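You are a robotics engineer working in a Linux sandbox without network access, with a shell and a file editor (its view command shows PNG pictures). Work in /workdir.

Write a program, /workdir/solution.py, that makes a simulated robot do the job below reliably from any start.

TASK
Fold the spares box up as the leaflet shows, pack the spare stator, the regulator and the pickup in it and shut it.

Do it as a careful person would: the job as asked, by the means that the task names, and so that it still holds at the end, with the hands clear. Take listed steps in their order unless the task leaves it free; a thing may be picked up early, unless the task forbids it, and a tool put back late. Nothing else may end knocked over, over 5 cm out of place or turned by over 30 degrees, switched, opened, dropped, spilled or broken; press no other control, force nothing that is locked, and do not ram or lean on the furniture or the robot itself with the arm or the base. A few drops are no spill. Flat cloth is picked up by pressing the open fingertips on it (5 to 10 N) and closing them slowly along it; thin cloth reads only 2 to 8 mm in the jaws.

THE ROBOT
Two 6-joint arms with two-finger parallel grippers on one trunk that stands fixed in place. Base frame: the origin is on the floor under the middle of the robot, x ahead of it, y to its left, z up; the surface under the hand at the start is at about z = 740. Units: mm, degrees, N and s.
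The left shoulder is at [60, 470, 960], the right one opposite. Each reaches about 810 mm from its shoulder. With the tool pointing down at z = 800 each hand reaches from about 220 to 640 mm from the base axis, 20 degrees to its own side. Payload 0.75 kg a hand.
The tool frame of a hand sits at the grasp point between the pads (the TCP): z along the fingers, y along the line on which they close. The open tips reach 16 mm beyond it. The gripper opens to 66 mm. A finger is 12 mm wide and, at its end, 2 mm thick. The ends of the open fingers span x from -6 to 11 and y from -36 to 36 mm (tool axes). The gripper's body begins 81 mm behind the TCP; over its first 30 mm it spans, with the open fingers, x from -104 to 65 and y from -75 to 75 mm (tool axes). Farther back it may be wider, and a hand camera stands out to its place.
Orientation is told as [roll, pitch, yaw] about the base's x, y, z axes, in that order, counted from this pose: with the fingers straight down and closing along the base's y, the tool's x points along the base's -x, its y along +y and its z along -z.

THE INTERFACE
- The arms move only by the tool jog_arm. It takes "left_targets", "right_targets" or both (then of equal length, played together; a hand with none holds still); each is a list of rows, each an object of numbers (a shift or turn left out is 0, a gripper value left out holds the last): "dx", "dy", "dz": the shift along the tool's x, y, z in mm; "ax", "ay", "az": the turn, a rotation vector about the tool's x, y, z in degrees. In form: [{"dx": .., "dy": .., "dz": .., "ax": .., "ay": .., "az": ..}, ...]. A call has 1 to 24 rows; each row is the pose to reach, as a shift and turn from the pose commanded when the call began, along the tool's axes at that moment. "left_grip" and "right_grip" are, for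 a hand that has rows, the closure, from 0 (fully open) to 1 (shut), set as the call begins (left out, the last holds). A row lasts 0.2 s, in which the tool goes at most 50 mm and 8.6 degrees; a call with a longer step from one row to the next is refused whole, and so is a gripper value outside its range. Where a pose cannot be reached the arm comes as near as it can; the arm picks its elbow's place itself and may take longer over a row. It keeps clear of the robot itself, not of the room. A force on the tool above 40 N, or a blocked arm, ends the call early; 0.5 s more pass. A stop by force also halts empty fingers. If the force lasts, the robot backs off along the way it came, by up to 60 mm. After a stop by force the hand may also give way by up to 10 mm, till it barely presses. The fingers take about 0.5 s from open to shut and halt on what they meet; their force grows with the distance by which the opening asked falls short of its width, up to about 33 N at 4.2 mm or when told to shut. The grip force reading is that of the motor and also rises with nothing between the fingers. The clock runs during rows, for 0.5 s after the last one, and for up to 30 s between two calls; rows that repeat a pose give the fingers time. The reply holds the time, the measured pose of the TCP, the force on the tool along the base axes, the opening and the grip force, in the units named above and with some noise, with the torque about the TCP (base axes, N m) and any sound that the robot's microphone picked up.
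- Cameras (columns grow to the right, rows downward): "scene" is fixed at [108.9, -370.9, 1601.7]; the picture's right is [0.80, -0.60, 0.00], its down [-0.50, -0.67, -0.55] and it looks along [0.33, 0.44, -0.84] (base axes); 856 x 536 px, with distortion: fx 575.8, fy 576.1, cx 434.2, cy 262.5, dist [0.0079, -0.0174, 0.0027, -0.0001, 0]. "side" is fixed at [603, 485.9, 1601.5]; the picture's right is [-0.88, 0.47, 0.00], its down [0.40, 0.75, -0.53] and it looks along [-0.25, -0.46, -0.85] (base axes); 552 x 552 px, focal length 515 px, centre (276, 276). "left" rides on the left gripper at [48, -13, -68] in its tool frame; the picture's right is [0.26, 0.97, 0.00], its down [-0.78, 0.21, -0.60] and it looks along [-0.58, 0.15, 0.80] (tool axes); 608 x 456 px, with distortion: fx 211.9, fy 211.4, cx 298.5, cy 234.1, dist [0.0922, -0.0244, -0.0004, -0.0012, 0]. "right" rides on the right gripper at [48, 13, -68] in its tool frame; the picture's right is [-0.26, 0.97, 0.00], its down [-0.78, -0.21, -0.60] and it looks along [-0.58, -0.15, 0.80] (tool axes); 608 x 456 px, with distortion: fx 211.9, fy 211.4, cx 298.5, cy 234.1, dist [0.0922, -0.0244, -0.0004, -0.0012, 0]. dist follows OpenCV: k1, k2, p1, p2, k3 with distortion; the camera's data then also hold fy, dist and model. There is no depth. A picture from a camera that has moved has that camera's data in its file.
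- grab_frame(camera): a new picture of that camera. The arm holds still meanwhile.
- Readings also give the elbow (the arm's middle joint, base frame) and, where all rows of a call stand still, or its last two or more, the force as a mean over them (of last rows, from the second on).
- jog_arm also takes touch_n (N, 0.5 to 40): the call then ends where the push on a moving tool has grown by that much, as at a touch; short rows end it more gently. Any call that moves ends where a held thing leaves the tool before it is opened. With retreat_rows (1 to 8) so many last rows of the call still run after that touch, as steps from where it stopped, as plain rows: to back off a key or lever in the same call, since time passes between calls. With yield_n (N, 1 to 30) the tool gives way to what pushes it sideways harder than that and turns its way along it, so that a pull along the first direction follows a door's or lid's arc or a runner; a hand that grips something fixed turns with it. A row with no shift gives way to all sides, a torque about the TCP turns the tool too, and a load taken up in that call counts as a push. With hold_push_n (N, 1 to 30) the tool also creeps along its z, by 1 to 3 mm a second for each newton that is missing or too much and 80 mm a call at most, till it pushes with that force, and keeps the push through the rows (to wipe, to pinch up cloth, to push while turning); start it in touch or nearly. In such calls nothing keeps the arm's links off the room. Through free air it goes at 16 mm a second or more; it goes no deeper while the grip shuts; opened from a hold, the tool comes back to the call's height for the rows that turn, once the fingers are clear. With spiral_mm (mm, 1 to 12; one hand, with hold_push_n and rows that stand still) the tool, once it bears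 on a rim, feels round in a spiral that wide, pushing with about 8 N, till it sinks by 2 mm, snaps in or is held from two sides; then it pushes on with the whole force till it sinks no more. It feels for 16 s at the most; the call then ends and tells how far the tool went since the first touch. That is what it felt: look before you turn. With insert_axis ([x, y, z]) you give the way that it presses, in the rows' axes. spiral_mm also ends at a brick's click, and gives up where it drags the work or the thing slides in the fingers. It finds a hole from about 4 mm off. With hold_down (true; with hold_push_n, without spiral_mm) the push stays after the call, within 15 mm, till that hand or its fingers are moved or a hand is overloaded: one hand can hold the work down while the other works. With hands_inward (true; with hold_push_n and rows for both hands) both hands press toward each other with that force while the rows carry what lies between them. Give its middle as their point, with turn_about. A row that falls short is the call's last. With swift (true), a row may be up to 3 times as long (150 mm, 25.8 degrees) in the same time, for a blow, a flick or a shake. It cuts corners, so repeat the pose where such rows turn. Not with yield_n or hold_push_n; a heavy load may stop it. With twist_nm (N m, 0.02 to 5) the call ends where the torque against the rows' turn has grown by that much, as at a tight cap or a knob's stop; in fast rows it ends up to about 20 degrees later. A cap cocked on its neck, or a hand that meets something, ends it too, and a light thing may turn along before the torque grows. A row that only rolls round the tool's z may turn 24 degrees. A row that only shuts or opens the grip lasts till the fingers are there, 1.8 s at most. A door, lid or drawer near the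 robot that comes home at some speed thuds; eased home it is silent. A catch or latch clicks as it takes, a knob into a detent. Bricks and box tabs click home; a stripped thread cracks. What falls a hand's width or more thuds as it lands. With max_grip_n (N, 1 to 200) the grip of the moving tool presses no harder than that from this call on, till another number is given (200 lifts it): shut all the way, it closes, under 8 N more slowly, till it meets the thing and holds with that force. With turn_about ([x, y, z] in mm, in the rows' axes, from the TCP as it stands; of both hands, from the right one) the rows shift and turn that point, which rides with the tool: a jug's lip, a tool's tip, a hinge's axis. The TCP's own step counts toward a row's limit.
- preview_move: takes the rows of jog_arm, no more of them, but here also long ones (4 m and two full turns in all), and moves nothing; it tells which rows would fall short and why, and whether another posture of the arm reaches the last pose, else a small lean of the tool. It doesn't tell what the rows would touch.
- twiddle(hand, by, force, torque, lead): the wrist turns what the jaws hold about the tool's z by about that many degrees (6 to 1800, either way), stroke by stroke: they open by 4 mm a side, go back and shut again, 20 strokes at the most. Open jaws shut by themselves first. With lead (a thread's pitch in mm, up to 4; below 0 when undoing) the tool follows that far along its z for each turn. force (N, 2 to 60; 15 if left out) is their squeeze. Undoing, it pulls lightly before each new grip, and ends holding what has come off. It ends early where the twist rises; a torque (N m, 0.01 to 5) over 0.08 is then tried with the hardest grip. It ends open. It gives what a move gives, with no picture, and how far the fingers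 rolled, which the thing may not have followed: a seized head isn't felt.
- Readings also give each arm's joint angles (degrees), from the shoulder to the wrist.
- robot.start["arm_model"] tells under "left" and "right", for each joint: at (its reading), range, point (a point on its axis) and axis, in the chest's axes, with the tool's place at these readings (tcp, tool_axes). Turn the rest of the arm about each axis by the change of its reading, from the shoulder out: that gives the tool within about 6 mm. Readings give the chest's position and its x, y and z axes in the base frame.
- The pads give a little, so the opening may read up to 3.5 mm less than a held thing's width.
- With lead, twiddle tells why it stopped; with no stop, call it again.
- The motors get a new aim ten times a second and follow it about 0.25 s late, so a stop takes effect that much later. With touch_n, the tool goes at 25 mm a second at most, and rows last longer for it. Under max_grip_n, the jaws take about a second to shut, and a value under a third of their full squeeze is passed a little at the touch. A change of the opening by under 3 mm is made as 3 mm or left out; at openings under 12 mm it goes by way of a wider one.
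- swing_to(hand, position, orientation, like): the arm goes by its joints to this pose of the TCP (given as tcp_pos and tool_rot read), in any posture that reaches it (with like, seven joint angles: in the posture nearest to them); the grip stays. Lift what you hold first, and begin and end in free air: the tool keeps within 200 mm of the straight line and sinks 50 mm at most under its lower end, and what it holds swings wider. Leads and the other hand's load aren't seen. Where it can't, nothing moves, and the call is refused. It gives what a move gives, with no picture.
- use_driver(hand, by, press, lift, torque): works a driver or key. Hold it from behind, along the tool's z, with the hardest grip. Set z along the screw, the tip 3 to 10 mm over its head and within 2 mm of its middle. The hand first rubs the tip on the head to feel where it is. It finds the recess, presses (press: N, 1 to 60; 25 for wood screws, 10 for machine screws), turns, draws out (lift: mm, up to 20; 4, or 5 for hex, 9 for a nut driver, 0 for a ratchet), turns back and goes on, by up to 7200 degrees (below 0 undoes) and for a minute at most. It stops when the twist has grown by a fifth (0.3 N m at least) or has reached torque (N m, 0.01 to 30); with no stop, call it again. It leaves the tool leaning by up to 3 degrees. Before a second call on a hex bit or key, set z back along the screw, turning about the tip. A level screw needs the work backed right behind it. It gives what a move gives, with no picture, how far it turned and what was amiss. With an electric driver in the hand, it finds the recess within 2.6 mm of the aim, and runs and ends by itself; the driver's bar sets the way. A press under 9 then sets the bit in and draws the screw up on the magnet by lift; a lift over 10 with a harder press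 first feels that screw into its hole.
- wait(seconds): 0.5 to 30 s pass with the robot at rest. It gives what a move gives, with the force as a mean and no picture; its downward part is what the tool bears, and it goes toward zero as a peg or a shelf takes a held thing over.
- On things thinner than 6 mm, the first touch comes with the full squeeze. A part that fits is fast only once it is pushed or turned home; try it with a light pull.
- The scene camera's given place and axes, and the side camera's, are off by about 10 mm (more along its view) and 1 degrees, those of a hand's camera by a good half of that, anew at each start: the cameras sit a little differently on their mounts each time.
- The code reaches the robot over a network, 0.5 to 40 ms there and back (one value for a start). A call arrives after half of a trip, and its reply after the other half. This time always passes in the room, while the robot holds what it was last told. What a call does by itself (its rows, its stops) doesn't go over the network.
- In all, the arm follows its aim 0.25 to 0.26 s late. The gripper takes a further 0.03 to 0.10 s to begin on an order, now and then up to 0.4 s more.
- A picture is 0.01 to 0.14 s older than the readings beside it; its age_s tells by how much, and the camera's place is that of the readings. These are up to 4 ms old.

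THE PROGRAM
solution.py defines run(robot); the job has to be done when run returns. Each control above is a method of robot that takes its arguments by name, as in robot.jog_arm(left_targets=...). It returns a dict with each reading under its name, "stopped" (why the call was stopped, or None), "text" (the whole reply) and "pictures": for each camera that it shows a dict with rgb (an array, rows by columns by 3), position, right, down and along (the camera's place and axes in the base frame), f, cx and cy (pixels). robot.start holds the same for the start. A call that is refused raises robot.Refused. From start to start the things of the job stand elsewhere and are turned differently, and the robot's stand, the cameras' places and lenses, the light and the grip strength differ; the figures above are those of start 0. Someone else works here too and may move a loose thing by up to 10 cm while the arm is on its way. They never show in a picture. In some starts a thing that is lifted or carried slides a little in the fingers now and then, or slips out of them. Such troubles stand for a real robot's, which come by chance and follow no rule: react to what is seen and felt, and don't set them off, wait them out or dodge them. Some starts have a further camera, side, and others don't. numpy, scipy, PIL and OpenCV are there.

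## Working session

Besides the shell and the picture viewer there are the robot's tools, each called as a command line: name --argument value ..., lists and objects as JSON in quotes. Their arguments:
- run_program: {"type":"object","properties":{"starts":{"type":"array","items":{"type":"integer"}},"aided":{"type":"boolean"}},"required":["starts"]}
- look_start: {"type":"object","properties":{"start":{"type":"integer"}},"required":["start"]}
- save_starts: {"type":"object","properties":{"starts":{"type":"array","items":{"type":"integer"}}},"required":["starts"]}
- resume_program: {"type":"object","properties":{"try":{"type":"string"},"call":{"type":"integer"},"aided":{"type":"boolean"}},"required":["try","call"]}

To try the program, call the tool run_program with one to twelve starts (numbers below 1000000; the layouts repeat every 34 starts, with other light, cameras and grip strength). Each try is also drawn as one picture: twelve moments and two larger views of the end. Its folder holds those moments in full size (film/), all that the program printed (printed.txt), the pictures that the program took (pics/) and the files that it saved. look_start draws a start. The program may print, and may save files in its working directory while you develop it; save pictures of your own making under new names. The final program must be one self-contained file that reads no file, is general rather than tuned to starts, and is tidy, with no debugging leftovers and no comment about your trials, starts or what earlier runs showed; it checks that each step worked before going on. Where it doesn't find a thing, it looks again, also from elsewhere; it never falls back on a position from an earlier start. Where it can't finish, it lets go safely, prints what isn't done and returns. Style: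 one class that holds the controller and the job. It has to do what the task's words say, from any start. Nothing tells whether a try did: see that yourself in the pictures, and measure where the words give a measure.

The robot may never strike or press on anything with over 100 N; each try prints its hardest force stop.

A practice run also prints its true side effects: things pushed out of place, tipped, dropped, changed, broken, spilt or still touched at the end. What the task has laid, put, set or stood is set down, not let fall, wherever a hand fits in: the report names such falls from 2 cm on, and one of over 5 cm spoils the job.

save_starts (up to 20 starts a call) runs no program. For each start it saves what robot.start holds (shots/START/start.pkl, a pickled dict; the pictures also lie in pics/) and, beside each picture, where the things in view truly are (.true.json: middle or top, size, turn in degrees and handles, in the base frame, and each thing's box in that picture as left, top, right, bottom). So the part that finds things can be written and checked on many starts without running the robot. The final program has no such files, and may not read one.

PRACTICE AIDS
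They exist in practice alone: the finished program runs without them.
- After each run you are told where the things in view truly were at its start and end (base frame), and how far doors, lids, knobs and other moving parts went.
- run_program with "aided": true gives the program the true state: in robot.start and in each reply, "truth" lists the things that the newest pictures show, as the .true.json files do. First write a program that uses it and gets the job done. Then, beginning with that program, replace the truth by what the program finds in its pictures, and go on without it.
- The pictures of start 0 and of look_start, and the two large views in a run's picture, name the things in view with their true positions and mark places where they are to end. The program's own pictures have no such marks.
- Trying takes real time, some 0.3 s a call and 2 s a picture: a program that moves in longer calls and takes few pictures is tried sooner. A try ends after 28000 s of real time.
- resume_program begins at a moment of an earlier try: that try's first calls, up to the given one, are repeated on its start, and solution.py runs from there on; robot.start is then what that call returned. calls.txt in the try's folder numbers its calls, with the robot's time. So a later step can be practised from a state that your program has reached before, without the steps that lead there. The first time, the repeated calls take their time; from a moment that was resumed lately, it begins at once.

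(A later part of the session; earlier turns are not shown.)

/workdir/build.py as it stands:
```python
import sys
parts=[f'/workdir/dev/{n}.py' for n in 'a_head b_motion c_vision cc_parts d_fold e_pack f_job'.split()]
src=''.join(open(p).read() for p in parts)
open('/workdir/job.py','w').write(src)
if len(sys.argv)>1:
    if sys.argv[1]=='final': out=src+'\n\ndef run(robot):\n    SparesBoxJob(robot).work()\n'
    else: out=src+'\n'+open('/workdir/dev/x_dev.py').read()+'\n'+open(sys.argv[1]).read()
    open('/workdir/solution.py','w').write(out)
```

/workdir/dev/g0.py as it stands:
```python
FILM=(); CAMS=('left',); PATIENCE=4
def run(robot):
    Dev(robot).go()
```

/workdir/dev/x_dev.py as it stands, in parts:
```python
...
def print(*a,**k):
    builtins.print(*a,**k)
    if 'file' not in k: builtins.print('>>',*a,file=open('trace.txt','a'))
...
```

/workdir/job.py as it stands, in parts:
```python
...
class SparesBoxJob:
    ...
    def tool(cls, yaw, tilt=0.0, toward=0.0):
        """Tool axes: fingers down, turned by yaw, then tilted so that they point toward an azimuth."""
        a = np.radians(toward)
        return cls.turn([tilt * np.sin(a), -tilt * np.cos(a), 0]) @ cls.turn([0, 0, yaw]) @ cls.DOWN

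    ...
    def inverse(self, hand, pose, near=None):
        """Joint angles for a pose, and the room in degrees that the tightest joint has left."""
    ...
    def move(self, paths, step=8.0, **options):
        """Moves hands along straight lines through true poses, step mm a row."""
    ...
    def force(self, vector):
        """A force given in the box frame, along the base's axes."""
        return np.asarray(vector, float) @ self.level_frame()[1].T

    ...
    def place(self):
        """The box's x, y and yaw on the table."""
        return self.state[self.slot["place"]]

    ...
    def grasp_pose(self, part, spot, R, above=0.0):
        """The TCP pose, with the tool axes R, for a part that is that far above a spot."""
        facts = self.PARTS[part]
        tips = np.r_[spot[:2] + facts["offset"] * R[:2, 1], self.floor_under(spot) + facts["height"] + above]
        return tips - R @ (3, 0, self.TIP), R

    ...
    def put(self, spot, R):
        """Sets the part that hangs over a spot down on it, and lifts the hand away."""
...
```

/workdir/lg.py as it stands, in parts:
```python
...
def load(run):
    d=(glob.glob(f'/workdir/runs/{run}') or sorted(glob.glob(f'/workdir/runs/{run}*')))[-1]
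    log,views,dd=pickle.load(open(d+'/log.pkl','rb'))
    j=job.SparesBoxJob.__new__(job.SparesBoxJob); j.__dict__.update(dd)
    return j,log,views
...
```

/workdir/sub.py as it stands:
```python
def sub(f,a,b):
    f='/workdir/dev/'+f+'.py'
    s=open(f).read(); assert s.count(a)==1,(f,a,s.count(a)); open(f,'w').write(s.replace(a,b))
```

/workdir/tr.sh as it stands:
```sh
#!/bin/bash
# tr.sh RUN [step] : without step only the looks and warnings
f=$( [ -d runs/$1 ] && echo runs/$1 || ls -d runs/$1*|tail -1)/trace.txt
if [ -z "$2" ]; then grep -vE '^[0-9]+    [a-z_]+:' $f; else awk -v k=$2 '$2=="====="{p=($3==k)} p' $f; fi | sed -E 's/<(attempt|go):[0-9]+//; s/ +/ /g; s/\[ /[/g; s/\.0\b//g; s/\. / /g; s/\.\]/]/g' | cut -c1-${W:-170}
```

run_program --starts '[0,12,13,16,28,30,14,33]' --aided true

```text
start 0: the program ran to its end; ended at 1031 s after 714 calls; force stops 0; side effects: none; picture: runs/062_start0/film.png
truly, at the start (base frame, mm): spares box middle [370.0, 78.0, 741.0], turned 12.0 degrees; spare stator middle [426.0, -232.0, 753.0], turned 127.0 degrees; spares box inside top [370.0, 80.0, 743.0], turned 12.0 degrees; regulator middle [302.0, -238.0, 751.0], turned -168.0 degrees; pickup middle [546.0, -205.0, 750.0], turned -178.0 degrees; spares box left side middle [251.0, 53.0, 741.0], turned to 0.0 degrees (shut 90.0, open 0.0); spares box left back ear middle [230.0, 152.0, 741.0], turned to 0.0 degrees (shut 90.0, open 0.0); spares box inner wall middle [404.0, -78.0, 741.0], turned to -0.0 degrees (shut 90.0, open 0.0); spares box left front ear middle [273.0, -47.0, 741.0], turned to -0.0 degrees (shut 90.0, open 0.0); spares box back wall middle [349.0, 178.0, 741.0], turned to -0.0 degrees (shut 90.0, open 0.0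); spares box front wall middle [392.0, -22.0, 741.0], turned to -0.0 degrees (shut 90.0, open 0.0); spares box wall top middle [398.0, -50.0, 741.0], turned to -0.0 degrees (shut 90.0, open 0.0); spares box left lid wing middle [219.0, 253.0, 741.0], turned to 0.0 degrees (shut 90.0, open 0.0); spares box right side middle [490.0, 104.0, 741.0], turned to 0.0 degrees (shut 90.0, open 0.0); spares box lid middle [329.0, 273.0, 741.0], turned to 0.0 degrees (shut 90.0, open 0.0); spares box right back ear middle [468.0, 204.0, 741.0], turned to 0.0 degrees (shut 90.0, open 0.0)
truly, at the end (base frame, mm): spares box middle [394.0, -83.0, 741.0], turned 2.0 degrees; spares box wall top middle [396.0, -156.0, 793.0], turned to 80.6 degrees (shut 90.0, open 0.0); spares box lid flap middle [396.0, -148.0, 778.0], turned to 89.2 degrees (shut 90.0, open 0.0); spares box front wall middle [396.0, -160.0, 767.0], turned to 89.5 degrees (shut 90.0, open 0.0); spares box inner wall middle [396.0, -153.0, 769.0], turned to 98.5 degrees (shut 90.0, open 0.0); spares box lid middle [393.0, -76.0, 796.0], turned to 90.0 degrees (shut 90.0, open 0.0); spares box left lid wing middle [301.0, -82.0, 776.0], turned to 87.9 degrees (shut 90.0, open 0.0); spares box left side middle [297.0, -86.0, 767.0], turned to 89.8 degrees (shut 90.0, open 0.0); spares box right lid wing middle [486.0, -77.0, 776.0], turned to 88.8 degrees (shut 90.0, open 0.0); spares box right side middle [490.0, -80.0, 767.0], turned to 89.8 degrees (shut 90.0, open 0.0); spares box back wall middle [391.0, -5.0, 767.0], turned to 87.3 degrees (shut 90.0, open 0.0); leaflet middle [675.0, 235.0, 873.0], turned -85.0 degrees; nozzle middle [410.0, -645.0, 764.0], turned 90.0 degrees; nozzle cap middle [326.0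, -654.0, 757.0], turned 93.0 degrees; primer bottle middle [495.0, -675.0, 785.0], turned -90.0 degrees; nozzle middle [410.0, -695.0, 764.0], turned 90.0 degrees
truly, parts that move: spares box left side turns from 90 (shut) to 0 (open) degrees: 0 at the start, 0 to 161.5 on the way, 89.8 at the end; spares box left back ear turns from 90 (shut) to 0 (open) degrees: 0 at the start, -78.9 to 163.1 on the way, 89.4 at the end; spares box inner wall turns from 90 (shut) to 0 (open) degrees: -0 at the start, -0 to 108.9 on the way, 98.5 at the end; spares box left front ear turns from 90 (shut) to 0 (open) degrees: -0 at the start, -78.8 to 163.6 on the way, 89.6 at the end; spares box back wall turns from 90 (shut) to 0 (open) degrees: -0 at the start, -3.9 to 90.5 on the way, 87.3 at the end; spares box front wall turns from 90 (shut) to 0 (open) degrees: -0 at the start, -2.6 to 90.6 on the way, 89.5 at the end; spares box wall top turns from 90 (shut) to 0 (open) degrees: -0 at the start, -0.5 to 98.5 on the way, 80.6 at the end; spares box left lid wing turns from 90 (shut) to 0 (open) degrees: 0 at the start, 0 to 167.7 on the way, 87.9 at the end
DONE 714

start 12: the program ran to its end; ended at 1195 s after 870 calls; force stops 0; side effects: none; picture: runs/062_start12/film.png
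truly, at the start (base frame, mm): spares box middle [379.0, 93.0, 741.0], turned -178.0 degrees; spare stator middle [504.0, -405.0, 753.0], turned 114.0 degrees; spares box inside top [379.0, 91.0, 743.0], turned -178.0 degrees; regulator middle [308.0, -410.0, 751.0], turned -91.0 degrees; pickup middle [532.0, -262.0, 750.0], turned -103.0 degrees; spares box right back ear middle [261.0, -13.0, 741.0], turned to 0.0 degrees (shut 90.0, open 0.0); spares box right side middle [257.0, 89.0, 741.0], turned to 0.0 degrees (shut 90.0, open 0.0); spares box back wall middle [383.0, -10.0, 741.0], turned to -0.0 degrees (shut 90.0, open 0.0); spares box right lid wing middle [274.0, -113.0, 741.0], turned to 0.0 degrees (shut 90.0, open 0.0); spares box lid middle [386.0, -106.0, 741.0], turned to 0.0 degrees (shut 90.0, open 0.0); spares box lid flap middle [389.0, -199.0, 741.0], turned to 0.0 degrees (shut 90.0, open 0.0); spares box right front ear middle [254.0, 191.0, 741.0], turned to -0.0 degrees (shut 90.0, open 0.0); spares box front wall middle [376.0, 195.0, 741.0], turned to -0.0 degrees (shut 90.0, open 0.0); spares box left back ear middle [504.0, -5.0, 741.0], turned to 0.0 degrees (shut 90.0, open 0.0); spares box wall top middle [375.0, 224.0, 741.0], turned to -0.0 degrees (shut 90.0, open 0.0); spares box left side middle [501.0, 97.0, 741.0], turned to 0.0 degrees (shut 90.0, open 0.0)
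truly, at the end (base frame, mm): spares box middle [396.0, -85.0, 741.0], turned 2.0 degrees; spares box wall top middle [398.0, -158.0, 793.0], turned to 80.1 degrees (shut 90.0, open 0.0); spares box front wall middle [398.0, -162.0, 767.0], turned to 89.5 degrees (shut 90.0, open 0.0); spares box lid flap middle [398.0, -150.0, 777.0], turned to 89.0 degrees (shut 90.0, open 0.0); spares box inner wall middle [398.0, -155.0, 769.0], turned to 99.0 degrees (shut 90.0, open 0.0); spares box lid middle [396.0, -77.0, 795.0], turned to 90.3 degrees (shut 90.0, open 0.0); spares box left lid wing middle [303.0, -84.0, 776.0], turned to 87.9 degrees (shut 90.0, open 0.0); spares box left side middle [299.0, -88.0, 767.0], turned to 89.5 degrees (shut 90.0, open 0.0); spares box right lid wing middle [488.0, -79.0, 776.0], turned to 88.5 degrees (shut 90.0, open 0.0); spares box right side middle [493.0, -82.0, 767.0], turned to 89.9 degrees (shut 90.0, open 0.0); spares box back wall middle [394.0, -7.0, 767.0], turned to 87.3 degrees (shut 90.0, open 0.0)
truly, parts that move: spares box right back ear turns from 90 (shut) to 0 (open) degrees: 0 at the start, -78.7 to 163.9 on the way, 89.4 at the end; spares box right side turns from 90 (shut) to 0 (open) degrees: 0 at the start, -0.1 to 161.2 on the way, 89.9 at the end; spares box back wall turns from 90 (shut) to 0 (open) degrees: -0 at the start, -4.2 to 90.5 on the way, 87.3 at the end; spares box right lid wing turns from 90 (shut) to 0 (open) degrees: 0 at the start, 0 to 171.6 on the way, 88.5 at the end; spares box lid turns from 90 (shut) to 0 (open) degrees: 0 at the start, -0.3 to 92.3 on the way, 90.3 at the end; spares box lid flap turns from 90 (shut) to 0 (open) degrees: 0 at the start, -0.6 to 153.3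 on the way, 89 at the end; spares box right front ear turns from 90 (shut) to 0 (open) degrees: -0 at the start, -78.7 to 163.5 on the way, 89.6 at the end; spares box front wall turns from 90 (shut) to 0 (open) degrees: -0 at the start, -6.9 to 90.6 on the way, 89.5 at the end
DONE 870

start 13: the program ran to its end; ended at 1099 s after 778 calls; force stops 0; side effects: none; picture: runs/062_start13/film.png
truly, at the start (base frame, mm): spares box middle [401.0, 110.0, 741.0], turned 35.0 degrees; spare stator middle [472.0, -313.0, 753.0], turned -17.0 degrees; spares box inside top [400.0, 111.0, 743.0], turned 35.0 degrees; regulator middle [333.0, -311.0, 751.0], turned -40.0 degrees; pickup middle [303.0, -138.0, 750.0], turned -131.0 degrees; spares box left side middle [301.0, 40.0, 741.0], turned to 0.0 degrees (shut 90.0, open 0.0); spares box left back ear middle [243.0, 124.0, 741.0], turned to 0.0 degrees (shut 90.0, open 0.0); spares box back wall middle [343.0, 194.0, 741.0], turned to -0.0 degrees (shut 90.0, open 0.0); spares box left front ear middle [360.0, -44.0, 741.0], turned to -0.0 degrees (shut 90.0, open 0.0); spares box front wall middle [460.0, 26.0, 741.0], turned to -0.0 degrees (shut 90.0, open 0.0); spares box wall top middle [476.0, 2.0, 741.0], turned to -0.0 degrees (shut 90.0, open 0.0); spares box inner wall middle [492.0, -21.0, 741.0], turned to -0.0 degrees (shut 90.0, open 0.0); spares box right side middle [502.0, 180.0, 741.0], turned to 0.0 degrees (shut 90.0, open 0.0); spares box left lid wing middle [194.0, 212.0, 741.0], turned to 0.0 degrees (shut 90.0, open 0.0); spares box lid middle [288.0, 273.0, 741.0], turned to -0.0 degrees (shut 90.0, open 0.0); spares box right back ear middle [443.0, 263.0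, 741.0], turned to 0.0 degrees (shut 90.0, open 0.0)
truly, at the end (base frame, mm): spares box middle [391.0, -94.0, 741.0], turned -1.0 degrees; spares box wall top middle [390.0, -168.0, 793.0], turned to 81.0 degrees (shut 90.0, open 0.0); spares box lid flap middle [390.0, -159.0, 779.0], turned to 89.3 degrees (shut 90.0, open 0.0); spares box front wall middle [390.0, -171.0, 767.0], turned to 89.5 degrees (shut 90.0, open 0.0); spares box inner wall middle [390.0, -164.0, 768.0], turned to 98.1 degrees (shut 90.0, open 0.0); spares box lid middle [392.0, -87.0, 796.0], turned to 89.8 degrees (shut 90.0, open 0.0); spares box left lid wing middle [299.0, -89.0, 777.0], turned to 88.0 degrees (shut 90.0, open 0.0); spares box left side middle [295.0, -93.0, 767.0], turned to 89.9 degrees (shut 90.0, open 0.0); spares box right lid wing middle [484.0, -92.0, 777.0], turned to 88.4 degrees (shut 90.0, open 0.0); spares box right side middle [488.0, -96.0, 767.0], turned to 89.9 degrees (shut 90.0, open 0.0); spares box back wall middle [393.0, -16.0, 767.0], turned to 87.3 degrees (shut 90.0, open 0.0); leaflet middle [696.0, 163.0, 873.0], turned -90.0 degrees; nozzle middle [410.0, -645.0, 764.0], turned 90.0 degrees; nozzle cap middle [326.0, -654.0, 757.0], turned 93.0 degrees; nozzle cap middle [260.0, -654.0, 757.0], turned 90.0 degrees; primer bottle middle [495.0, -675.0, 785.0], turned -90.0 degrees
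truly, parts that move: spares box left side turns from 90 (shut) to 0 (open) degrees: 0 at the start, 0 to 161.5 on the way, 89.9 at the end; spares box left back ear turns from 90 (shut) to 0 (open) degrees: 0 at the start, -78.9 to 164.3 on the way, 89.4 at the end; spares box back wall turns from 90 (shut) to 0 (open) degrees: -0 at the start, -5 to 90.5 on the way, 87.3 at the end; spares box left front ear turns from 90 (shut) to 0 (open) degrees: -0 at the start, -78.8 to 163.4 on the way, 89.6 at the end; spares box front wall turns from 90 (shut) to 0 (open) degrees: -0 at the start, -2.9 to 90.6 on the way, 89.5 at the end; spares box wall top turns from 90 (shut) to 0 (open) degrees: -0 at the start, -0.4 to 98.5 on the way, 81 at the end; spares box inner wall turns from 90 (shut) to 0 (open) degrees: -0 at the start, -0 to 108.5 on the way, 98.1 at the end; spares box right side turns from 90 (shut) to 0 (open) degrees: 0 at the start, 0 to 161.1 on the way, 89.9 at the end
DONE 778

start 16: the program ran to its end; ended at 368 s after 202 calls; force stops 0; side effects: kit regulator is still touched; picture: runs/062_start16/film.png
truly, at the start (base frame, mm): spares box middle [467.0, 244.0, 741.0], turned 34.0 degrees; spare stator middle [524.0, -177.0, 753.0], turned 73.0 degrees; spares box inside top [467.0, 246.0, 743.0], turned 34.0 degrees; regulator middle [514.0, -57.0, 751.0], turned -65.0 degrees; pickup middle [307.0, -129.0, 750.0], turned 81.0 degrees; spares box left side middle [366.0, 177.0, 741.0], turned to 0.0 degrees (shut 90.0, open 0.0); spares box left back ear middle [310.0, 261.0, 741.0], turned to 0.0 degrees (shut 90.0, open 0.0); spares box back wall middle [411.0, 329.0, 741.0], turned to -0.0 degrees (shut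 90.0, open 0.0); spares box left front ear middle [423.0, 91.0, 741.0], turned to -0.0 degrees (shut 90.0, open 0.0); spares box left lid wing middle [263.0, 351.0, 741.0], turned to 0.0 degrees (shut 90.0, open 0.0); spares box front wall middle [524.0, 159.0, 741.0], turned to -0.0 degrees (shut 90.0, open 0.0); spares box lid middle [357.0, 410.0, 741.0], turned to -0.0 degrees (shut 90.0, open 0.0); spares box wall top middle [540.0, 135.0, 741.0], turned to -0.0 degrees (shut 90.0, open 0.0); spares box inner wall middle [556.0, 111.0, 741.0], turned to -0.0 degrees (shut 90.0, open 0.0); spares box right side middle [569.0, 312.0, 741.0], turned to 0.0 degrees (shut 90.0, open 0.0); spares box right back ear middle [513.0, 397.0, 741.0], turned to 0.0 degrees (shut 90.0, open 0.0)
truly, at the end (base frame, mm): spares box middle [467.0, 244.0, 741.0], turned 34.0 degrees; spare stator middle [509.0, -259.0, 753.0], turned 74.0 degrees; spares box inside top [467.0, 246.0, 743.0], turned 34.0 degrees; regulator middle [515.0, -62.0, 751.0], turned -65.0 degrees; pickup middle [301.0, -264.0, 750.0], turned 81.0 degrees; spares box inner wall middle [556.0, 111.0, 741.0], turned to -0.0 degrees (shut 90.0, open 0.0); spares box left front ear middle [423.0, 91.0, 741.0], turned to -0.0 degrees (shut 90.0, open 0.0); spares box left back ear middle [310.0, 261.0, 741.0], turned to 0.0 degrees (shut 90.0, open 0.0); spares box wall top middle [540.0, 135.0, 741.0], turned to -0.0 degrees (shut 90.0, open 0.0); spares box back wall middle [411.0, 329.0, 741.0], turned to -0.0 degrees (shut 90.0, open 0.0); spares box left lid wing middle [263.0, 351.0, 741.0], turned to 0.0 degrees (shut 90.0, open 0.0); spares box front wall middle [524.0, 159.0, 741.0], turned to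 -0.0 degrees (shut 90.0, open 0.0); spares box left side middle [366.0, 177.0, 741.0], turned to 0.0 degrees (shut 90.0, open 0.0); spares box lid middle [357.0, 410.0, 741.0], turned to -0.0 degrees (shut 90.0, open 0.0); spares box lid flap middle [306.0, 487.0, 741.0], turned to 0.0 degrees (shut 90.0, open 0.0); spares box right back ear middle [513.0, 397.0, 741.0], turned to 0.0 degrees (shut 90.0, open 0.0)
truly, parts that move: spares box left side turns from 90 (shut) to 0 (open) degrees: 0 at the start, 0 to 0 on the way, 0 at the end; spares box left back ear turns from 90 (shut) to 0 (open) degrees: 0 at the start, 0 to 0 on the way, 0 at the end; spares box back wall turns from 90 (shut) to 0 (open) degrees: -0 at the start, -0 to -0 on the way, -0 at the end; spares box left front ear turns from 90 (shut) to 0 (open) degrees: -0 at the start, -0 to -0 on the way, -0 at the end; spares box left lid wing turns from 90 (shut) to 0 (open) degrees: 0 at the start, 0 to 0 on the way, 0 at the end; spares box front wall turns from 90 (shut) to 0 (open) degrees: -0 at the start, -0 to -0 on the way, -0 at the end; spares box lid turns from 90 (shut) to 0 (open) degrees: -0 at the start, -0 to -0 on the way, -0 at the end; spares box wall top turns from 90 (shut) to 0 (open) degrees: -0 at the start, -0 to -0 on the way, -0 at the end
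Trying to move the regulator out of the way: the right arm can't reach [ 427. -248.  799.].
Trying to move the regulator out of the way: the right arm can't reach [ 415. -253.  799.].
Trying to move the regulator out of the way: the right arm can't reach [ 415. -253.  799.].
Trying to move the regulator out of the way: the right arm can't reach [ 350. -300.  930.].
Trying to move the regulator out of the way: the right arm can't reach [ 415. -253.  799.].
GAVE UP 4 move the regulator out of the way 202

start 28: the program ran to its end; ended at 1054 s after 728 calls; force stops 0; side effects: none; picture: runs/062_start28/film.png
truly, at the start (base frame, mm): spares box middle [417.0, 54.0, 741.0], turned 37.0 degrees; spare stator middle [587.0, -237.0, 753.0], turned -157.0 degrees; spares box inside top [415.0, 55.0, 743.0], turned 37.0 degrees; regulator middle [433.0, -309.0, 751.0], turned 101.0 degrees; pickup middle [294.0, -228.0, 750.0], turned 108.0 degrees; spares box back wall middle [355.0, 135.0, 741.0], turned to -0.0 degrees (shut 90.0, open 0.0); spares box left back ear middle [258.0, 61.0, 741.0], turned to 0.0 degrees (shut 90.0, open 0.0); spares box left side middle [319.0, -20.0, 741.0], turned to 0.0 degrees (shut 90.0, open 0.0); spares box lid middle [296.0, 213.0, 741.0], turned to -0.0 degrees (shut 90.0, open 0.0); spares box left lid wing middle [205.0, 148.0, 741.0], turned to 0.0 degrees (shut 90.0, open 0.0); spares box right back ear middle [452.0, 209.0, 741.0], turned to 0.0 degrees (shut 90.0, open 0.0); spares box right side middle [514.0, 128.0, 741.0], turned to -0.0 degrees (shut 90.0, open 0.0); spares box front wall middle [478.0, -28.0, 741.0], turned to -0.0 degrees (shut 90.0, open 0.0); spares box right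 lid wing middle [383.0, 282.0, 741.0], turned to 0.0 degrees (shut 90.0, open 0.0); spares box left front ear middle [381.0, -102.0, 741.0], turned to -0.0 degrees (shut 90.0, open 0.0); spares box wall top middle [496.0, -51.0, 741.0], turned to -0.0 degrees (shut 90.0, open 0.0)
truly, at the end (base frame, mm): spares box middle [396.0, -92.0, 741.0], turned -1.0 degrees; spares box inside top [396.0, -91.0, 743.0], turned -1.0 degrees; spares box wall top middle [395.0, -166.0, 793.0], turned to 80.0 degrees (shut 90.0, open 0.0); spares box front wall middle [395.0, -169.0, 767.0], turned to 89.5 degrees (shut 90.0, open 0.0); spares box lid flap middle [395.0, -157.0, 776.0], turned to 88.6 degrees (shut 90.0, open 0.0); spares box inner wall middle [395.0, -162.0, 769.0], turned to 99.0 degrees (shut 90.0, open 0.0); spares box lid middle [396.0, -85.0, 795.0], turned to 90.9 degrees (shut 90.0, open 0.0); spares box left lid wing middle [303.0, -88.0, 775.0], turned to 87.9 degrees (shut 90.0, open 0.0); spares box left side middle [299.0, -91.0, 767.0], turned to 89.7 degrees (shut 90.0, open 0.0); spares box right lid wing middle [488.0, -90.0, 775.0], turned to 87.9 degrees (shut 90.0, open 0.0); spares box right side middle [492.0, -93.0, 767.0], turned to 89.5 degrees (shut 90.0, open 0.0); spares box back wall middle [397.0, -14.0, 767.0], turned to 87.4 degrees (shut 90.0, open 0.0); nozzle cap middle [376.0, -704.0, 757.0], turned 93.0 degrees; nozzle cap middle [310.0, -704.0, 757.0], turned 90.0 degrees; nozzle middle [460.0, -695.0, 764.0], turned 90.0 degrees
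truly, parts that move: spares box back wall turns from 90 (shut) to 0 (open) degrees: -0 at the start, -3.9 to 90.5 on the way, 87.4 at the end; spares box left back ear turns from 90 (shut) to 0 (open) degrees: 0 at the start, -78.8 to 162.2 on the way, 89.4 at the end; spares box left side turns from 90 (shut) to 0 (open) degrees: 0 at the start, 0 to 161.2 on the way, 89.7 at the end; spares box lid turns from 90 (shut) to 0 (open) degrees: -0 at the start, -0.3 to 92.2 on the way, 90.9 at the end; spares box left lid wing turns from 90 (shut) to 0 (open) degrees: 0 at the start, 0 to 166.4 on the way, 87.9 at the end; spares box right back ear turns from 90 (shut) to 0 (open) degrees: 0 at the start, -75 to 163 on the way, 89.4 at the end; spares box right side turns from 90 (shut) to 0 (open) degrees: -0 at the start, -0 to 160.3 on the way, 89.5 at the end; spares box front wall turns from 90 (shut) to 0 (open) degrees: -0 at the start, -2.8 to 90.6 on the way, 89.5 at the end
DONE 728

start 30: the program ran to its end; ended at 1007 s after 672 calls; force stops 0; side effects: none; picture: runs/062_start30/film.png
truly, at the start (base frame, mm): spares box middle [381.0, -17.0, 741.0], turned 35.0 degrees; spare stator middle [502.0, -373.0, 753.0], turned 78.0 degrees; spares box inside top [380.0, -16.0, 743.0], turned 35.0 degrees; regulator middle [294.0, -235.0, 751.0], turned -1.0 degrees; pickup middle [337.0, -368.0, 750.0], turned 32.0 degrees; spares box left back ear middle [223.0, -4.0, 741.0], turned to 0.0 degrees (shut 90.0, open 0.0); spares box left side middle [282.0, -88.0, 741.0], turned to 0.0 degrees (shut 90.0, open 0.0); spares box back wall middle [322.0, 66.0, 741.0], turned to -0.0 degrees (shut 90.0, open 0.0); spares box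 left lid wing middle [173.0, 84.0, 741.0], turned to 0.0 degrees (shut 90.0, open 0.0); spares box lid middle [266.0, 146.0, 741.0], turned to -0.0 degrees (shut 90.0, open 0.0); spares box left front ear middle [341.0, -171.0, 741.0], turned to -0.0 degrees (shut 90.0, open 0.0); spares box front wall middle [440.0, -101.0, 741.0], turned to -0.0 degrees (shut 90.0, open 0.0); spares box right back ear middle [422.0, 136.0, 741.0], turned to 0.0 degrees (shut 90.0, open 0.0); spares box right side middle [481.0, 53.0, 741.0], turned to 0.0 degrees (shut 90.0, open 0.0); spares box wall top middle [457.0, -124.0, 741.0], turned to -0.0 degrees (shut 90.0, open 0.0); spares box right lid wing middle [356.0, 212.0, 741.0], turned to 0.0 degrees (shut 90.0, open 0.0)
truly, at the end (base frame, mm): spares box middle [395.0, -89.0, 741.0], turned 2.0 degrees; spares box wall top middle [397.0, -162.0, 793.0], turned to 80.1 degrees (shut 90.0, open 0.0); spares box lid flap middle [397.0, -154.0, 788.0], turned to 91.4 degrees (shut 90.0, open 0.0); spares box front wall middle [397.0, -166.0, 767.0], turned to 89.5 degrees (shut 90.0, open 0.0); spares box inner wall middle [397.0, -159.0, 769.0], turned to 99.0 degrees (shut 90.0, open 0.0); spares box lid middle [395.0, -81.0, 801.0], turned to 86.5 degrees (shut 90.0, open 0.0); spares box left lid wing middle [302.0, -89.0, 782.0], turned to 87.9 degrees (shut 90.0, open 0.0); spares box left side middle [298.0, -92.0, 767.0], turned to 89.8 degrees (shut 90.0, open 0.0); spares box right lid wing middle [487.0, -84.0, 782.0], turned to 88.6 degrees (shut 90.0, open 0.0); spares box right side middle [492.0, -86.0, 767.0], turned to 89.8 degrees (shut 90.0, open 0.0); spares box back wall middle [393.0, -11.0, 767.0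], turned to 87.0 degrees (shut 90.0, open 0.0); spares box right back ear middle [461.0, -13.0, 767.0], turned to 89.4 degrees (shut 90.0, open 0.0)
truly, parts that move: spares box left back ear turns from 90 (shut) to 0 (open) degrees: 0 at the start, -78.4 to 162.9 on the way, 89.4 at the end; spares box left side turns from 90 (shut) to 0 (open) degrees: 0 at the start, 0 to 161.1 on the way, 89.8 at the end; spares box back wall turns from 90 (shut) to 0 (open) degrees: -0 at the start, -3.3 to 90.5 on the way, 87 at the end; spares box left lid wing turns from 90 (shut) to 0 (open) degrees: 0 at the start, 0 to 168.5 on the way, 87.9 at the end; spares box lid turns from 90 (shut) to 0 (open) degrees: -0 at the start, -0.4 to 92.2 on the way, 86.5 at the end; spares box left front ear turns from 90 (shut) to 0 (open) degrees: -0 at the start, -78.4 to 163.4 on the way, 89.6 at the end; spares box front wall turns from 90 (shut) to 0 (open) degrees: -0 at the start, -2.3 to 90.6 on the way, 89.5 at the end; spares box right back ear turns from 90 (shut) to 0 (open) degrees: 0 at the start, -78.8 to 164.1 on the way, 89.4 at the end
DONE 672

start 14: the program ran to its end; ended at 1021 s after 706 calls; force stops 0; side effects: none; picture: runs/062_start14/film.png
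truly, at the start (base frame, mm): spares box middle [341.0, 89.0, 741.0], turned -22.0 degrees; spare stator middle [427.0, -413.0, 753.0], turned 21.0 degrees; spares box inside top [342.0, 91.0, 743.0], turned -22.0 degrees; regulator middle [297.0, -277.0, 751.0], turned -41.0 degrees; pickup middle [496.0, -215.0, 750.0], turned -120.0 degrees; spares box front wall middle [304.0, -6.0, 741.0], turned to -0.0 degrees (shut 90.0, open 0.0); spares box wall top middle [293.0, -33.0, 741.0], turned to -0.0 degrees (shut 90.0, open 0.0); spares box right side middle [455.0, 45.0, 741.0], turned to 0.0 degrees (shut 90.0, open 0.0); spares box right front ear middle [417.0, -51.0, 741.0], turned to -0.0 degrees (shut 90.0, open 0.0); spares box inner wall middle [283.0, -59.0, 741.0], turned to -0.0 degrees (shut 90.0, open 0.0); spares box back wall middle [379.0, 184.0, 741.0], turned to -0.0 degrees (shut 90.0, open 0.0); spares box left side middle [228.0, 134.0, 741.0], turned to 0.0 degrees (shut 90.0, open 0.0); spares box left front ear middle [190.0, 39.0, 741.0], turned to -0.0 degrees (shut 90.0, open 0.0); spares box right back ear middle [492.0, 139.0, 741.0], turned to 0.0 degrees (shut 90.0, open 0.0); spares box left back ear middle [265.0, 229.0, 741.0], turned to 0.0 degrees (shut 90.0, open 0.0); spares box lid middle [414.0, 275.0, 741.0], turned to 0.0 degrees (shut 90.0, open 0.0)
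truly, at the end (base frame, mm): spares box middle [389.0, -85.0, 741.0], turned 2.0 degrees; spare stator middle [349.0, -84.0, 756.0], turned 22.0 degrees; spares box wall top middle [391.0, -159.0, 793.0], turned to 80.0 degrees (shut 90.0, open 0.0); spares box lid flap middle [391.0, -150.0, 791.0], turned to 91.8 degrees (shut 90.0, open 0.0); spares box front wall middle [392.0, -162.0, 767.0], turned to 89.5 degrees (shut 90.0, open 0.0); spares box inner wall middle [391.0, -155.0, 769.0], turned to 99.1 degrees (shut 90.0, open 0.0); spares box lid middle [389.0, -77.0, 802.0], turned to 85.3 degrees (shut 90.0, open 0.0); spares box left lid wing middle [297.0, -85.0, 783.0], turned to 87.9 degrees (shut 90.0, open 0.0); spares box left side middle [293.0, -88.0, 767.0], turned to 89.8 degrees (shut 90.0, open 0.0); spares box right lid wing middle [482.0, -80.0, 783.0], turned to 88.0 degrees (shut 90.0, open 0.0); spares box right side middle [486.0, -82.0, 767.0], turned to 89.8 degrees (shut 90.0, open 0.0); spares box back wall middle [387.0, -7.0, 767.0], turned to 86.9 degrees (shut 90.0, open 0.0); leaflet middle [670.0, 46.0, 873.0], turned -93.0 degrees; nozzle middle [360.0, -695.0, 764.0], turned 90.0 degrees
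truly, parts that move: spares box front wall turns from 90 (shut) to 0 (open) degrees: -0 at the start, -1.8 to 90.6 on the way, 89.5 at the end; spares box wall top turns from 90 (shut) to 0 (open) degrees: -0 at the start, -0.7 to 98.1 on the way, 80 at the end; spares box right side turns from 90 (shut) to 0 (open) degrees: 0 at the start, 0 to 161.1 on the way, 89.8 at the end; spares box right front ear turns from 90 (shut) to 0 (open) degrees: -0 at the start, -78.3 to 165 on the way, 89.6 at the end; spares box inner wall turns from 90 (shut) to 0 (open) degrees: -0 at the start, -0 to 107.7 on the way, 99.1 at the end; spares box back wall turns from 90 (shut) to 0 (open) degrees: -0 at the start, -2.5 to 90.5 on the way, 86.9 at the end; spares box left side turns from 90 (shut) to 0 (open) degrees: 0 at the start, 0 to 161.6 on the way, 89.8 at the end; spares box left front ear turns from 90 (shut) to 0 (open) degrees: -0 at the start, -78.9 to 163.4 on the way, 89.6 at the end
Trying to pack the regulator: stopped in row 5 (right hand): the held thing left the tool; the commanded pose is now the measured one.
DONE 706

start 33: the program ran to its end; ended at 1463 s after 1008 calls; force stops 1, the hardest at 40 N; side effects: none; picture: runs/062_start33/film.png
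truly, at the start (base frame, mm): spares box middle [462.0, 182.0, 741.0], turned -10.0 degrees; spare stator middle [611.0, -157.0, 753.0], turned 25.0 degrees; spares box inside top [463.0, 184.0, 743.0], turned -10.0 degrees; regulator middle [451.0, -85.0, 751.0], turned 62.0 degrees; pickup middle [326.0, -34.0, 750.0], turned 108.0 degrees; nozzle middle [510.0, -695.0, 764.0], turned 90.0 degrees; spare tube middle [429.0, -623.0, 751.0], turned 93.0 degrees; nozzle middle [510.0, -645.0, 764.0], turned 90.0 degrees; spare tube middle [360.0, -623.0, 751.0], turned 90.0 degrees; nozzle middle [510.0, -595.0, 764.0], turned 90.0 degrees; spares box left front ear middle [324.0, 103.0, 741.0], turned to -0.0 degrees (shut 90.0, open 0.0); spares box left side middle [342.0, 204.0, 741.0], turned to 0.0 degrees (shut 90.0, open 0.0); nozzle cap middle [426.0, -554.0, 757.0], turned 93.0 degrees; nozzle cap middle [360.0, -554.0, 757.0], turned 90.0 degrees; nozzle middle [510.0, -545.0, 764.0], turned 90.0 degrees; primer bottle middle [595.0, -575.0, 785.0], turned -90.0 degrees
truly, at the end (base frame, mm): spares box middle [393.0, -83.0, 741.0], turned 1.0 degrees; spares box wall top middle [394.0, -157.0, 793.0], turned to 81.2 degrees (shut 90.0, open 0.0); spares box front wall middle [395.0, -160.0, 767.0], turned to 89.5 degrees (shut 90.0, open 0.0); spares box lid flap middle [394.0, -149.0, 776.0], turned to 88.6 degrees (shut 90.0, open 0.0); spares box inner wall middle [394.0, -153.0, 768.0], turned to 97.9 degrees (shut 90.0, open 0.0); spares box lid middle [393.0, -76.0, 795.0], turned to 90.8 degrees (shut 90.0, open 0.0); spares box left lid wing middle [300.0, -82.0, 775.0], turned to 88.0 degrees (shut 90.0, open 0.0); spares box left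 side middle [297.0, -85.0, 767.0], turned to 90.1 degrees (shut 90.0, open 0.0); spares box right lid wing middle [486.0, -78.0, 775.0], turned to 88.0 degrees (shut 90.0, open 0.0); spares box right side middle [489.0, -81.0, 767.0], turned to 90.0 degrees (shut 90.0, open 0.0); nozzle cap middle [360.0, -554.0, 757.0], turned 90.0 degrees; nozzle cap middle [426.0, -554.0, 757.0], turned 93.0 degrees; spares box back wall middle [391.0, -6.0, 767.0], turned to 87.4 degrees (shut 90.0, open 0.0); nozzle middle [510.0, -545.0, 764.0], turned 90.0 degrees; nozzle middle [510.0, -595.0, 764.0], turned 90.0 degrees; spare tube middle [360.0, -623.0, 751.0], turned 90.0 degrees
truly, parts that move: spares box left front ear turns from 90 (shut) to 0 (open) degrees: -0 at the start, -78.9 to 164 on the way, 89.6 at the end; spares box left side turns from 90 (shut) to 0 (open) degrees: 0 at the start, 0 to 162 on the way, 90.1 at the end; spares box front wall turns from 90 (shut) to 0 (open) degrees: -0 at the start, -1.9 to 90.6 on the way, 89.5 at the end; spares box wall top turns from 90 (shut) to 0 (open) degrees: -0 at the start, -0.6 to 98.6 on the way, 81.2 at the end; spares box inner wall turns from 90 (shut) to 0 (open) degrees: -0 at the start, -0.1 to 106.4 on the way, 97.9 at the end; spares box left back ear turns from 90 (shut) to 0 (open) degrees: 0 at the start, -78.9 to 163 on the way, 89.5 at the end; spares box back wall turns from 90 (shut) to 0 (open) degrees: -0 at the start, -6 to 90.5 on the way, 87.4 at the end; spares box right front ear turns from 90 (shut) to 0 (open) degrees: -0 at the start, -78.4 to 163.8 on the way, 89.6 at the end
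Trying to move the regulator out of the way: the jaws missed the regulator.
Trying to move the regulator out of the way: the regulator isn't where it was.
Trying to raise the near side: stopped in row 3 (right hand): the force on the tool passed its limit at 40 N (the readings are from after the stop); the commanded pose is now the measured one.
Trying to turn the ears in: the left arm can't reach [460.  26. 796.].
DONE 1008
```

```bash
cd /workdir; for s in 0 12 13 28 30 14 33; do echo "s$s" $(W=200 ./tr.sh 062_start$s | grep -E "L (fold_flap|shut|fold_back)" | grep -oE "(flap|wing[+-]|side[+-]|back|lid)=[0-9-]+/[0-9-]+" | tr '\n' ' '); done; W=130 ./tr.sh 062_start14 19 | grep -v "^[0-9]* !" | tail -14; W=150 ./tr.sh 062_start16 4 | head -24
```

```text
s0 side+=16/17 side+=91/91 side-=14/14 side-=91/91 flap=14/15 flap=78/78 wing+=16/18 wing+=89/89 wing-=21/21 wing-=87/86 back=0/0 lid=19/19 back=38/39 lid=42/41 back=91/87 lid=87/90
s12 side+=19/19 side+=90/91 side-=14/16 side-=87/86 flap=2/2 flap=23/23 flap=79/79 wing+=17/19 wing+=88/89 wing-=22/18 wing-=86/85 back=8/0 lid=6/18 back=38/39 lid=43/42 back=90/87 lid=89/90
s13 side+=17/18 side+=91/91 side-=12/13 side-=92/93 flap=17/18 flap=77/76 wing+=16/18 wing+=89/89 wing-=18/18 wing-=88/88 back=-0/0 lid=18/18 back=37/38 lid=43/41 back=86/87 lid=83/90
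s28 side+=16/17 side+=86/86 side-=16/16 side-=89/89 flap=15/17 flap=78/78 wing+=17/19 wing+=87/87 wing-=23/16 wing-=87/86 back=-1/0 lid=20/20 back=37/39 lid=45/43 back=88/87 lid=89/91
s30 side+=14/16 side+=90/91 side-=11/13 side-=89/89 flap=16/16 flap=81/81 wing+=16/17 wing+=88/89 wing-=19/20 wing-=88/87 back=1/0 lid=17/19 back=39/39 lid=43/42 back=88/87 lid=86/86
s14 side+=16/17 side+=91/90 side-=15/15 side-=92/93 flap=18/18 flap=79/78 wing+=17/18 wing+=89/88 wing-=18/19 wing-=87/87 back=3/0 lid=16/19 back=38/40 lid=44/41 back=90/87 lid=82/85
s33 side+=18/18 side+=91/90 side-=13/14 side-=92/93 flap=-1/0 flap=-0/1 flap=18/18 flap=79/78 wing+=16/18 wing+=87/88 wing-=14/14 wing-=86/87 back=2/0 lid=15/18 back=34/36 lid=45/43 back=89/87 lid=90/91
683 close_lid:1410<shut:1561 r tip [3.2 -58.5 94.2] miss [-3.4 2.6 -1.2] F [-2 -4 1] w 0
684 close_lid:1411<shut:1561 l tip [-2.7 52 51.1] miss [2.7 -1 2.7] F [-5 9 5] w 66
684 close_lid:1411<shut:1561 r tip [4.6 -62.6 62.8] miss [-4.8 4.7 1.2] F [-3 -5 1] w 0
685 close_lid:1415<shut:1561 r tip [1.4 -100.5 70 ] miss [-1.6 0.5 0 ] F [2 1 -2] w 0
686 close_lid:1417<shut:1561 l tip [-2.6 48.6 49.4] miss [2.6 1.2 1.2] F [-2 5 2] w 66
687 close_lid:1417<shut:1561 l tip [-3.2 47.5 44.9] miss [3.2 1.6 3 ] F [-4 6 2] w 66
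688 close_lid:1417<shut:1561 l tip [-3.1 47.7 45.7] miss [3.1 1 0.4] F [-5 9 9] w 65.8
689 close_lid:1417<shut:1561 l tip [-2.9 47.5 46.1] miss [2.9 1.2 -0.6] F [-5 10 16] w 65.4
690 close_lid:1417<shut:1561 l tip [-5 46.8 45.2] miss [5 2.2 2.1] F [4 -6 -0] w 66
691 close_lid:1417<shut:1561 l tip [-7 46.2 51.7] miss [7 4 -0] F [5 -4 -2] w 66
692 close_lid:1418<shut:1561 l tip [-2.7 61.1 50.5] miss [2.7 1.1 1.2] F [4 -6 -2] w 66
693 close_lid:1419<shut:1561 l tip [-1.4 130.6 55.8] miss [1.4 2.1 1 ] F [2 -3 -2] w 66
706 L shut:1567 4 203 0.5 [396.4 -85.5 1.5] [389, -85] 2 back=90/87 lid=82/85
>> DONE 706
78 ===== 4 move the regulator out of the way ('regulator',) 141.4 38:15
81 ! park:303<approach:311 ['right'] {'joint': 5}
83 ! approach:314<inspect:1272 ['right'] {'joint': 7}
86 P regulator 0.78 [523 -59] err 9,-2,-1 tilt 0
92 pick:1295<set_aside:1332 r tip [-133.7 -278.3 4.6] miss [3.2 0.5 1.4] F [-1 1 1] w 66
>> Trying to move the regulator out of the way: the right arm can't reach [427 -248 799].
93 LETGO None
95 put:1312<let_go:1579 r tip [-131.9 -277.4 14.1] miss [1.4 -0.3 3.9] F [-3 -1 0] w 55.5
96 put:1314<let_go:1579 r tip [-132.7 -277.8 3.1] miss [2.2 0 3.9] F [-4 -1 3] w 55.5
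98 put:1318<let_go:1579 r tip [-134.3 -277 43.3] miss [-4 -1.1 -5.3] F [8 2 -1] w 65.5
101 let_go:1587<let_go:1724 r tip [-143.2 -277.8 149.8] miss [-1.7 -0.7 -1.6] F [0 -0 -2] w 65.5
102 ! park:303<let_go:1590 ['right'] {'joint': 6}
107 L search:884<relocate:907 4 734 0.91 [479.5 244.9 33.4] [467, 244] 34 
107 L search:884<relocate:907 4 735 0.91 [479.6 245 33.4] [467, 244] 34 
117 S regulator 0.82 [527 -60] err 12,-2,0 tilt 0 | stator 0.78 [524 -261] err 15,-2,1 tilt 0 | pickup 0.71 [313 -265] err 12,-1,85 tilt 0
119 ! park:303<approach:311 ['right'] {'joint': 5}
120 ! approach:314<inspect:1272 ['right'] {'joint': 7}
123 P regulator 0.78 [524 -60] err 9,-2,0 tilt 0
126 pick:1295<set_aside:1332 r tip [-132.3 -279.9 5.5] miss [1.7 0.7 0.5] F [-1 0 1] w 65.5
>> Trying to move the regulator out of the way: the right arm can't reach [415 -253 799].
127 LETGO None
129 put:1312<let_go:1579 r tip [-134.3 -280.4 16.9] miss [3.8 1.2 1.1] F [-2 0 -0] w 55.5
130 put:1314<let_go:1579 r tip [-132.6 -280.8 4.7] miss [2.1 1.6 2.3] F [-8 0 8] w 55.5
132 put:1318<let_go:1579 r tip [-135.7 -281.3 42.1] miss [-3.3 -0.3 -3.3] F [7 2 -2] w 65.5
```

```bash
cd /workdir; W=150 ./tr.sh 062_start33 | grep -B7 -A1 ">>" | cut -c1-150 | head -60
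```

```text
31 ===== 1 find the parts () 45.1 37:07
41 S regulator 0.89 [455 -93] err 4,-8,0 tilt 0 | pickup 0.88 [331 -41] err 5,-7,2 tilt 0 | stator 0.83 [617 -165] err 6,-8,1 tilt 0
42 edge 290 vacant 173 [350 -310] [600 -250]
42 ===== 2 move the stator out of the way ('stator',) 91.7 38:07
46 P stator 0.80 [615 -167] err 4,-10,1 tilt 0
59 ===== 3 move the regulator out of the way ('regulator',) 116 38:20
64 P regulator 0.72 [455 -93] err 4,-8,0 tilt 0
>> Trying to move the regulator out of the way: the jaws missed the regulator.
67 LETGO None
76 L search:884<relocate:907 4 736 0.93 [467.6 176.6 -10.3] [462, 182] -10 
76 L search:884<relocate:907 4 736 0.93 [467.5 176.6 -10.3] [462, 182] -10 
80 P regulator 0.29 [430 -133] err 56,2,-138 tilt 0
>> Trying to move the regulator out of the way: the regulator isn't where it was.
80 LETGO None
--
245 L fold_flap:1462<fold_side:1476 4 582 0.63 [364.3 49.7 -1.8] [361, 56] -2 side+=91/90 front ear+=-39/-40 back ear+=-39/-40
245 ===== 6 raise the near side ('-',) 381.6 42:03
255 L hold:941<bring_near:1107 2 205 0.49 [364.2 49.6 -1.9] [361, 56] -2 
266 L drag:975<shift:1096 4 526 0.63 [459 8.8 3.8] [454, 15] 4 
273 L hold:941<fold_side:1473 2 388 0.82 [458.7 9.1 3.8] [454, 16] 4 
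285 L start_flap:995<fold_flap:1457 2 210 0.85 [458.7 9.4 3.7] [454, 16] 4 
291 # ['stops so far: 1, the hardest at 40 N', 'stopped in row 3 (right hand): the force on the tool passed its limit at 40 N (the readings are from a
>> Trying to raise the near side: stopped in row 3 (right hand): the force on the tool passed its limit at 40 N (the readings are from after the stop)
291 LETGO None
--
374 L drag:975<shift:1096 4 724 0.74 [402.4 23.3 -4.1] [399, 30] -4 
380 L fold_ear:1076<turn_in:1489 2 216 0.69 [402.4 23.4 -4.1] [398, 29] -4 back ear-=-42/-43 side-=92/92
391 L turn_in:1490 4 771 0.73 [400.4 21 -4.1] [396, 27] -4 back ear-=107/89 side-=89/90
391 ===== 8 turn the ears in ('back ear+',) 584.9 45:08
400 L drag:975<shift:1096 4 666 0.64 [366.1 13.7 -9.2] [362, 20] -9 
408 L drag:975<shift:1096 4 637 0.64 [359.8 13.8 -13.1] [356, 20] -13 
415 L fold_ear:1076<turn_in:1489 2 207 0.65 [360.2 14 -13.5] [356, 20] -13 back ear+=-38/-39 side+=89/88
>> Trying to turn the ears in: the left arm can't reach [460 26 796].
418 LETGO None
--
938 P pickup 0.87 [478 -311] err 1,-6,-2 tilt 0
942 P pickup 0.84 [477 -312] err 0,-7,0 tilt 0
950 L pack:1364 2 281 0.64 [398 -83.4 1.4] [394, -78] 1 
958 P pickup 0.66 [442 -119] err 3,-6,-1 tilt 0
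958 ===== 19 shut the box () 1365.7 55:51
970 L close_lid:1392<shut:1561 2 111 0.47 [394.8 -83.6 0.8] [394, -78] 1 
1008 L shut:1567 4 221 0.48 [397.8 -88.3 1.1] [393, -83] 1 back=89/87 lid=90/91
>> DONE 1008
```

```bash
cd /workdir; cat > t28.py <<'E'
from sub import sub
sub('f_job','self.tool(0, 16, -90), 149, 68, lean=18)','self.tool(0, 16, -90), 136, 60, lean=18)')
sub('e_pack','''step=5, push={"right": self.force((0, 1, 0))})''','''step=5, push={"right": self.force((0, 2, 0))})''')
sub('e_pack','''"right": self.force((0, 1, 0))})''','''"right": self.force((0, 2.5, 0))})''')
sub('e_pack','''        spot = np.r_[self.vacant[np.argmin(cost + 30 * np.maximum(0, 108 - room))], place[2]]
        self.move({"right": [self.grasp_pose(part, s, R, 38) for s in (place, spot)]}, step=14, free=True)
        self.put(spot, R)
''','''        spot = self.vacant[np.argmin(cost + 30 * np.maximum(0, 108 - room))]
        turn = self.bearing(spot) - self.bearing(place)
        spot, axes = np.r_[spot, place[2] + turn], self.turn([0, 0, turn]) @ R
        self.move({"right": [self.grasp_pose(part, place, R, 38), self.grasp_pose(part, spot, axes, 38)]},
                  step=14, free=True)
        self.put(spot, axes)
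''')
sub('e_pack','''        outward = np.degrees(np.arctan2(*(place[:2] - self.links["right"]["shoulder"][:2])[::-1]))
''','''        outward = self.bearing(place)
''')
sub('e_pack','''    def grasp_axes(self, part):''','''    def bearing(self, spot):
        """The direction in which a spot lies from the right shoulder."""
        x, y = spot[:2] - self.links["right"]["shoulder"][:2]
        return np.degrees(np.arctan2(y, x))

    def grasp_axes(self, part):''')
sub('b_motion','''                pose = spot, self.tool(np.degrees(np.arctan2(-axes[0, 1], axes[1, 1])))
''','''                pose = max(((spot, self.tool(self.yaw_of(axes) + turn)) for turn in (0, -20, 20)),
                           key=lambda pose: min(self.inverse(hand, pose)[1], 5))
''')
sub('a_head','''    def forward(self, hand, q):''','''    @staticmethod
    def yaw_of(axes):
        return np.degrees(np.arctan2(-axes[0, 1], axes[1, 1]))

    def forward(self, hand, q):''')
sub('e_pack','''            yaw = np.degrees(np.arctan2(-grasp[0, 1], grasp[1, 1]))
            turns = facts["yaw"] + self.place()[2] - yaw + np.array([0] if facts["offset"] else [0, 180])
''','''            turns = facts["yaw"] + self.place()[2] - self.yaw_of(grasp) + np.array([0, 0 if facts["offset"] else 180])
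''')
E
python3 t28.py; python3 build.py dev/g0.py; python3 - <<'E'
import pickle,numpy as np
d=pickle.load(open('/workdir/shots/12/start.pkl','rb')); print(np.array(d['arm_model']['right']['range']).tolist())
E
W=150 ./tr.sh 062_start14 17 | grep -B6 -A12 ">>" | cut -c1-150
```

```text
[[-175.0, 175.0], [-104.0, 70.0], [0.0, 0.0], [2.0, 178.0], [-175.0, 175.0], [-105.0, 126.0], [-175.0, 175.0]]
584 ===== 17 pack the regulator ('regulator',) 812 49:05
591 P regulator 0.85 [305 -277] err 8,0,1 tilt 0
593 pick:1295<pack:1355 r tip [-98.7 -196.1 4.1] miss [-0.3 0.7 1.9] F [-0 -0 2] w 65.8
595 # ['stopped in row 5 (right hand): the held thing left the tool; the commanded pose is now the measured one']
>> Trying to pack the regulator: stopped in row 5 (right hand): the held thing left the tool; the commanded pose is now the measured one.
595 LETGO None
597 let_go:1587<let_go:1724 r tip [-91.5 -195.5 120.5] miss [-4.6 -0.8 -3.2] F [-0 -0 -1] w 0
603 L search:884<relocate:907 4 494 0.72 [397.1 -78.4 1.9] [390, -78] 2 
603 L search:884<relocate:907 4 495 0.72 [397.1 -78.5 1.9] [390, -78] 2 
613 S pickup 0.90 [540 -272] err 7,-2,1 tilt 0 | regulator 0.85 [308 -280] err 10,-1,0 tilt 0 | stator 0.46 [647 -35] err 298,42,13 tilt 0
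618 P regulator 0.85 [306 -280] err 8,-1,0 tilt 0
620 pick:1295<pack:1355 r tip [-97.5 -198.2 6 ] miss [-0.4 -0.2 -0 ] F [1 0 1] w 66
622 pack:1361 r tip [-96.2 -198.5 76.3] miss [-1.7 0.1 -0.3] F [-1 -0 -3] w 55.1
625 L pack:1364 2 241 0.71 [397.1 -78.4 2.1] [390, -78] 2 
626 pack:1367 r tip [44.2 13.3 39.5] miss [1.7 0.8 3.6] F [-2 -2 -0] w 55.1
628 put:1312<pack:1369 r tip [47.3 13.2 21.9] miss [-1.4 0.9 -0.9] F [0 -0 1] w 55.1
629 put:1314<pack:1369 r tip [45.4 11.7 8.6] miss [0.5 2.4 1.5] F [-2 -3 6] w 55.1
```

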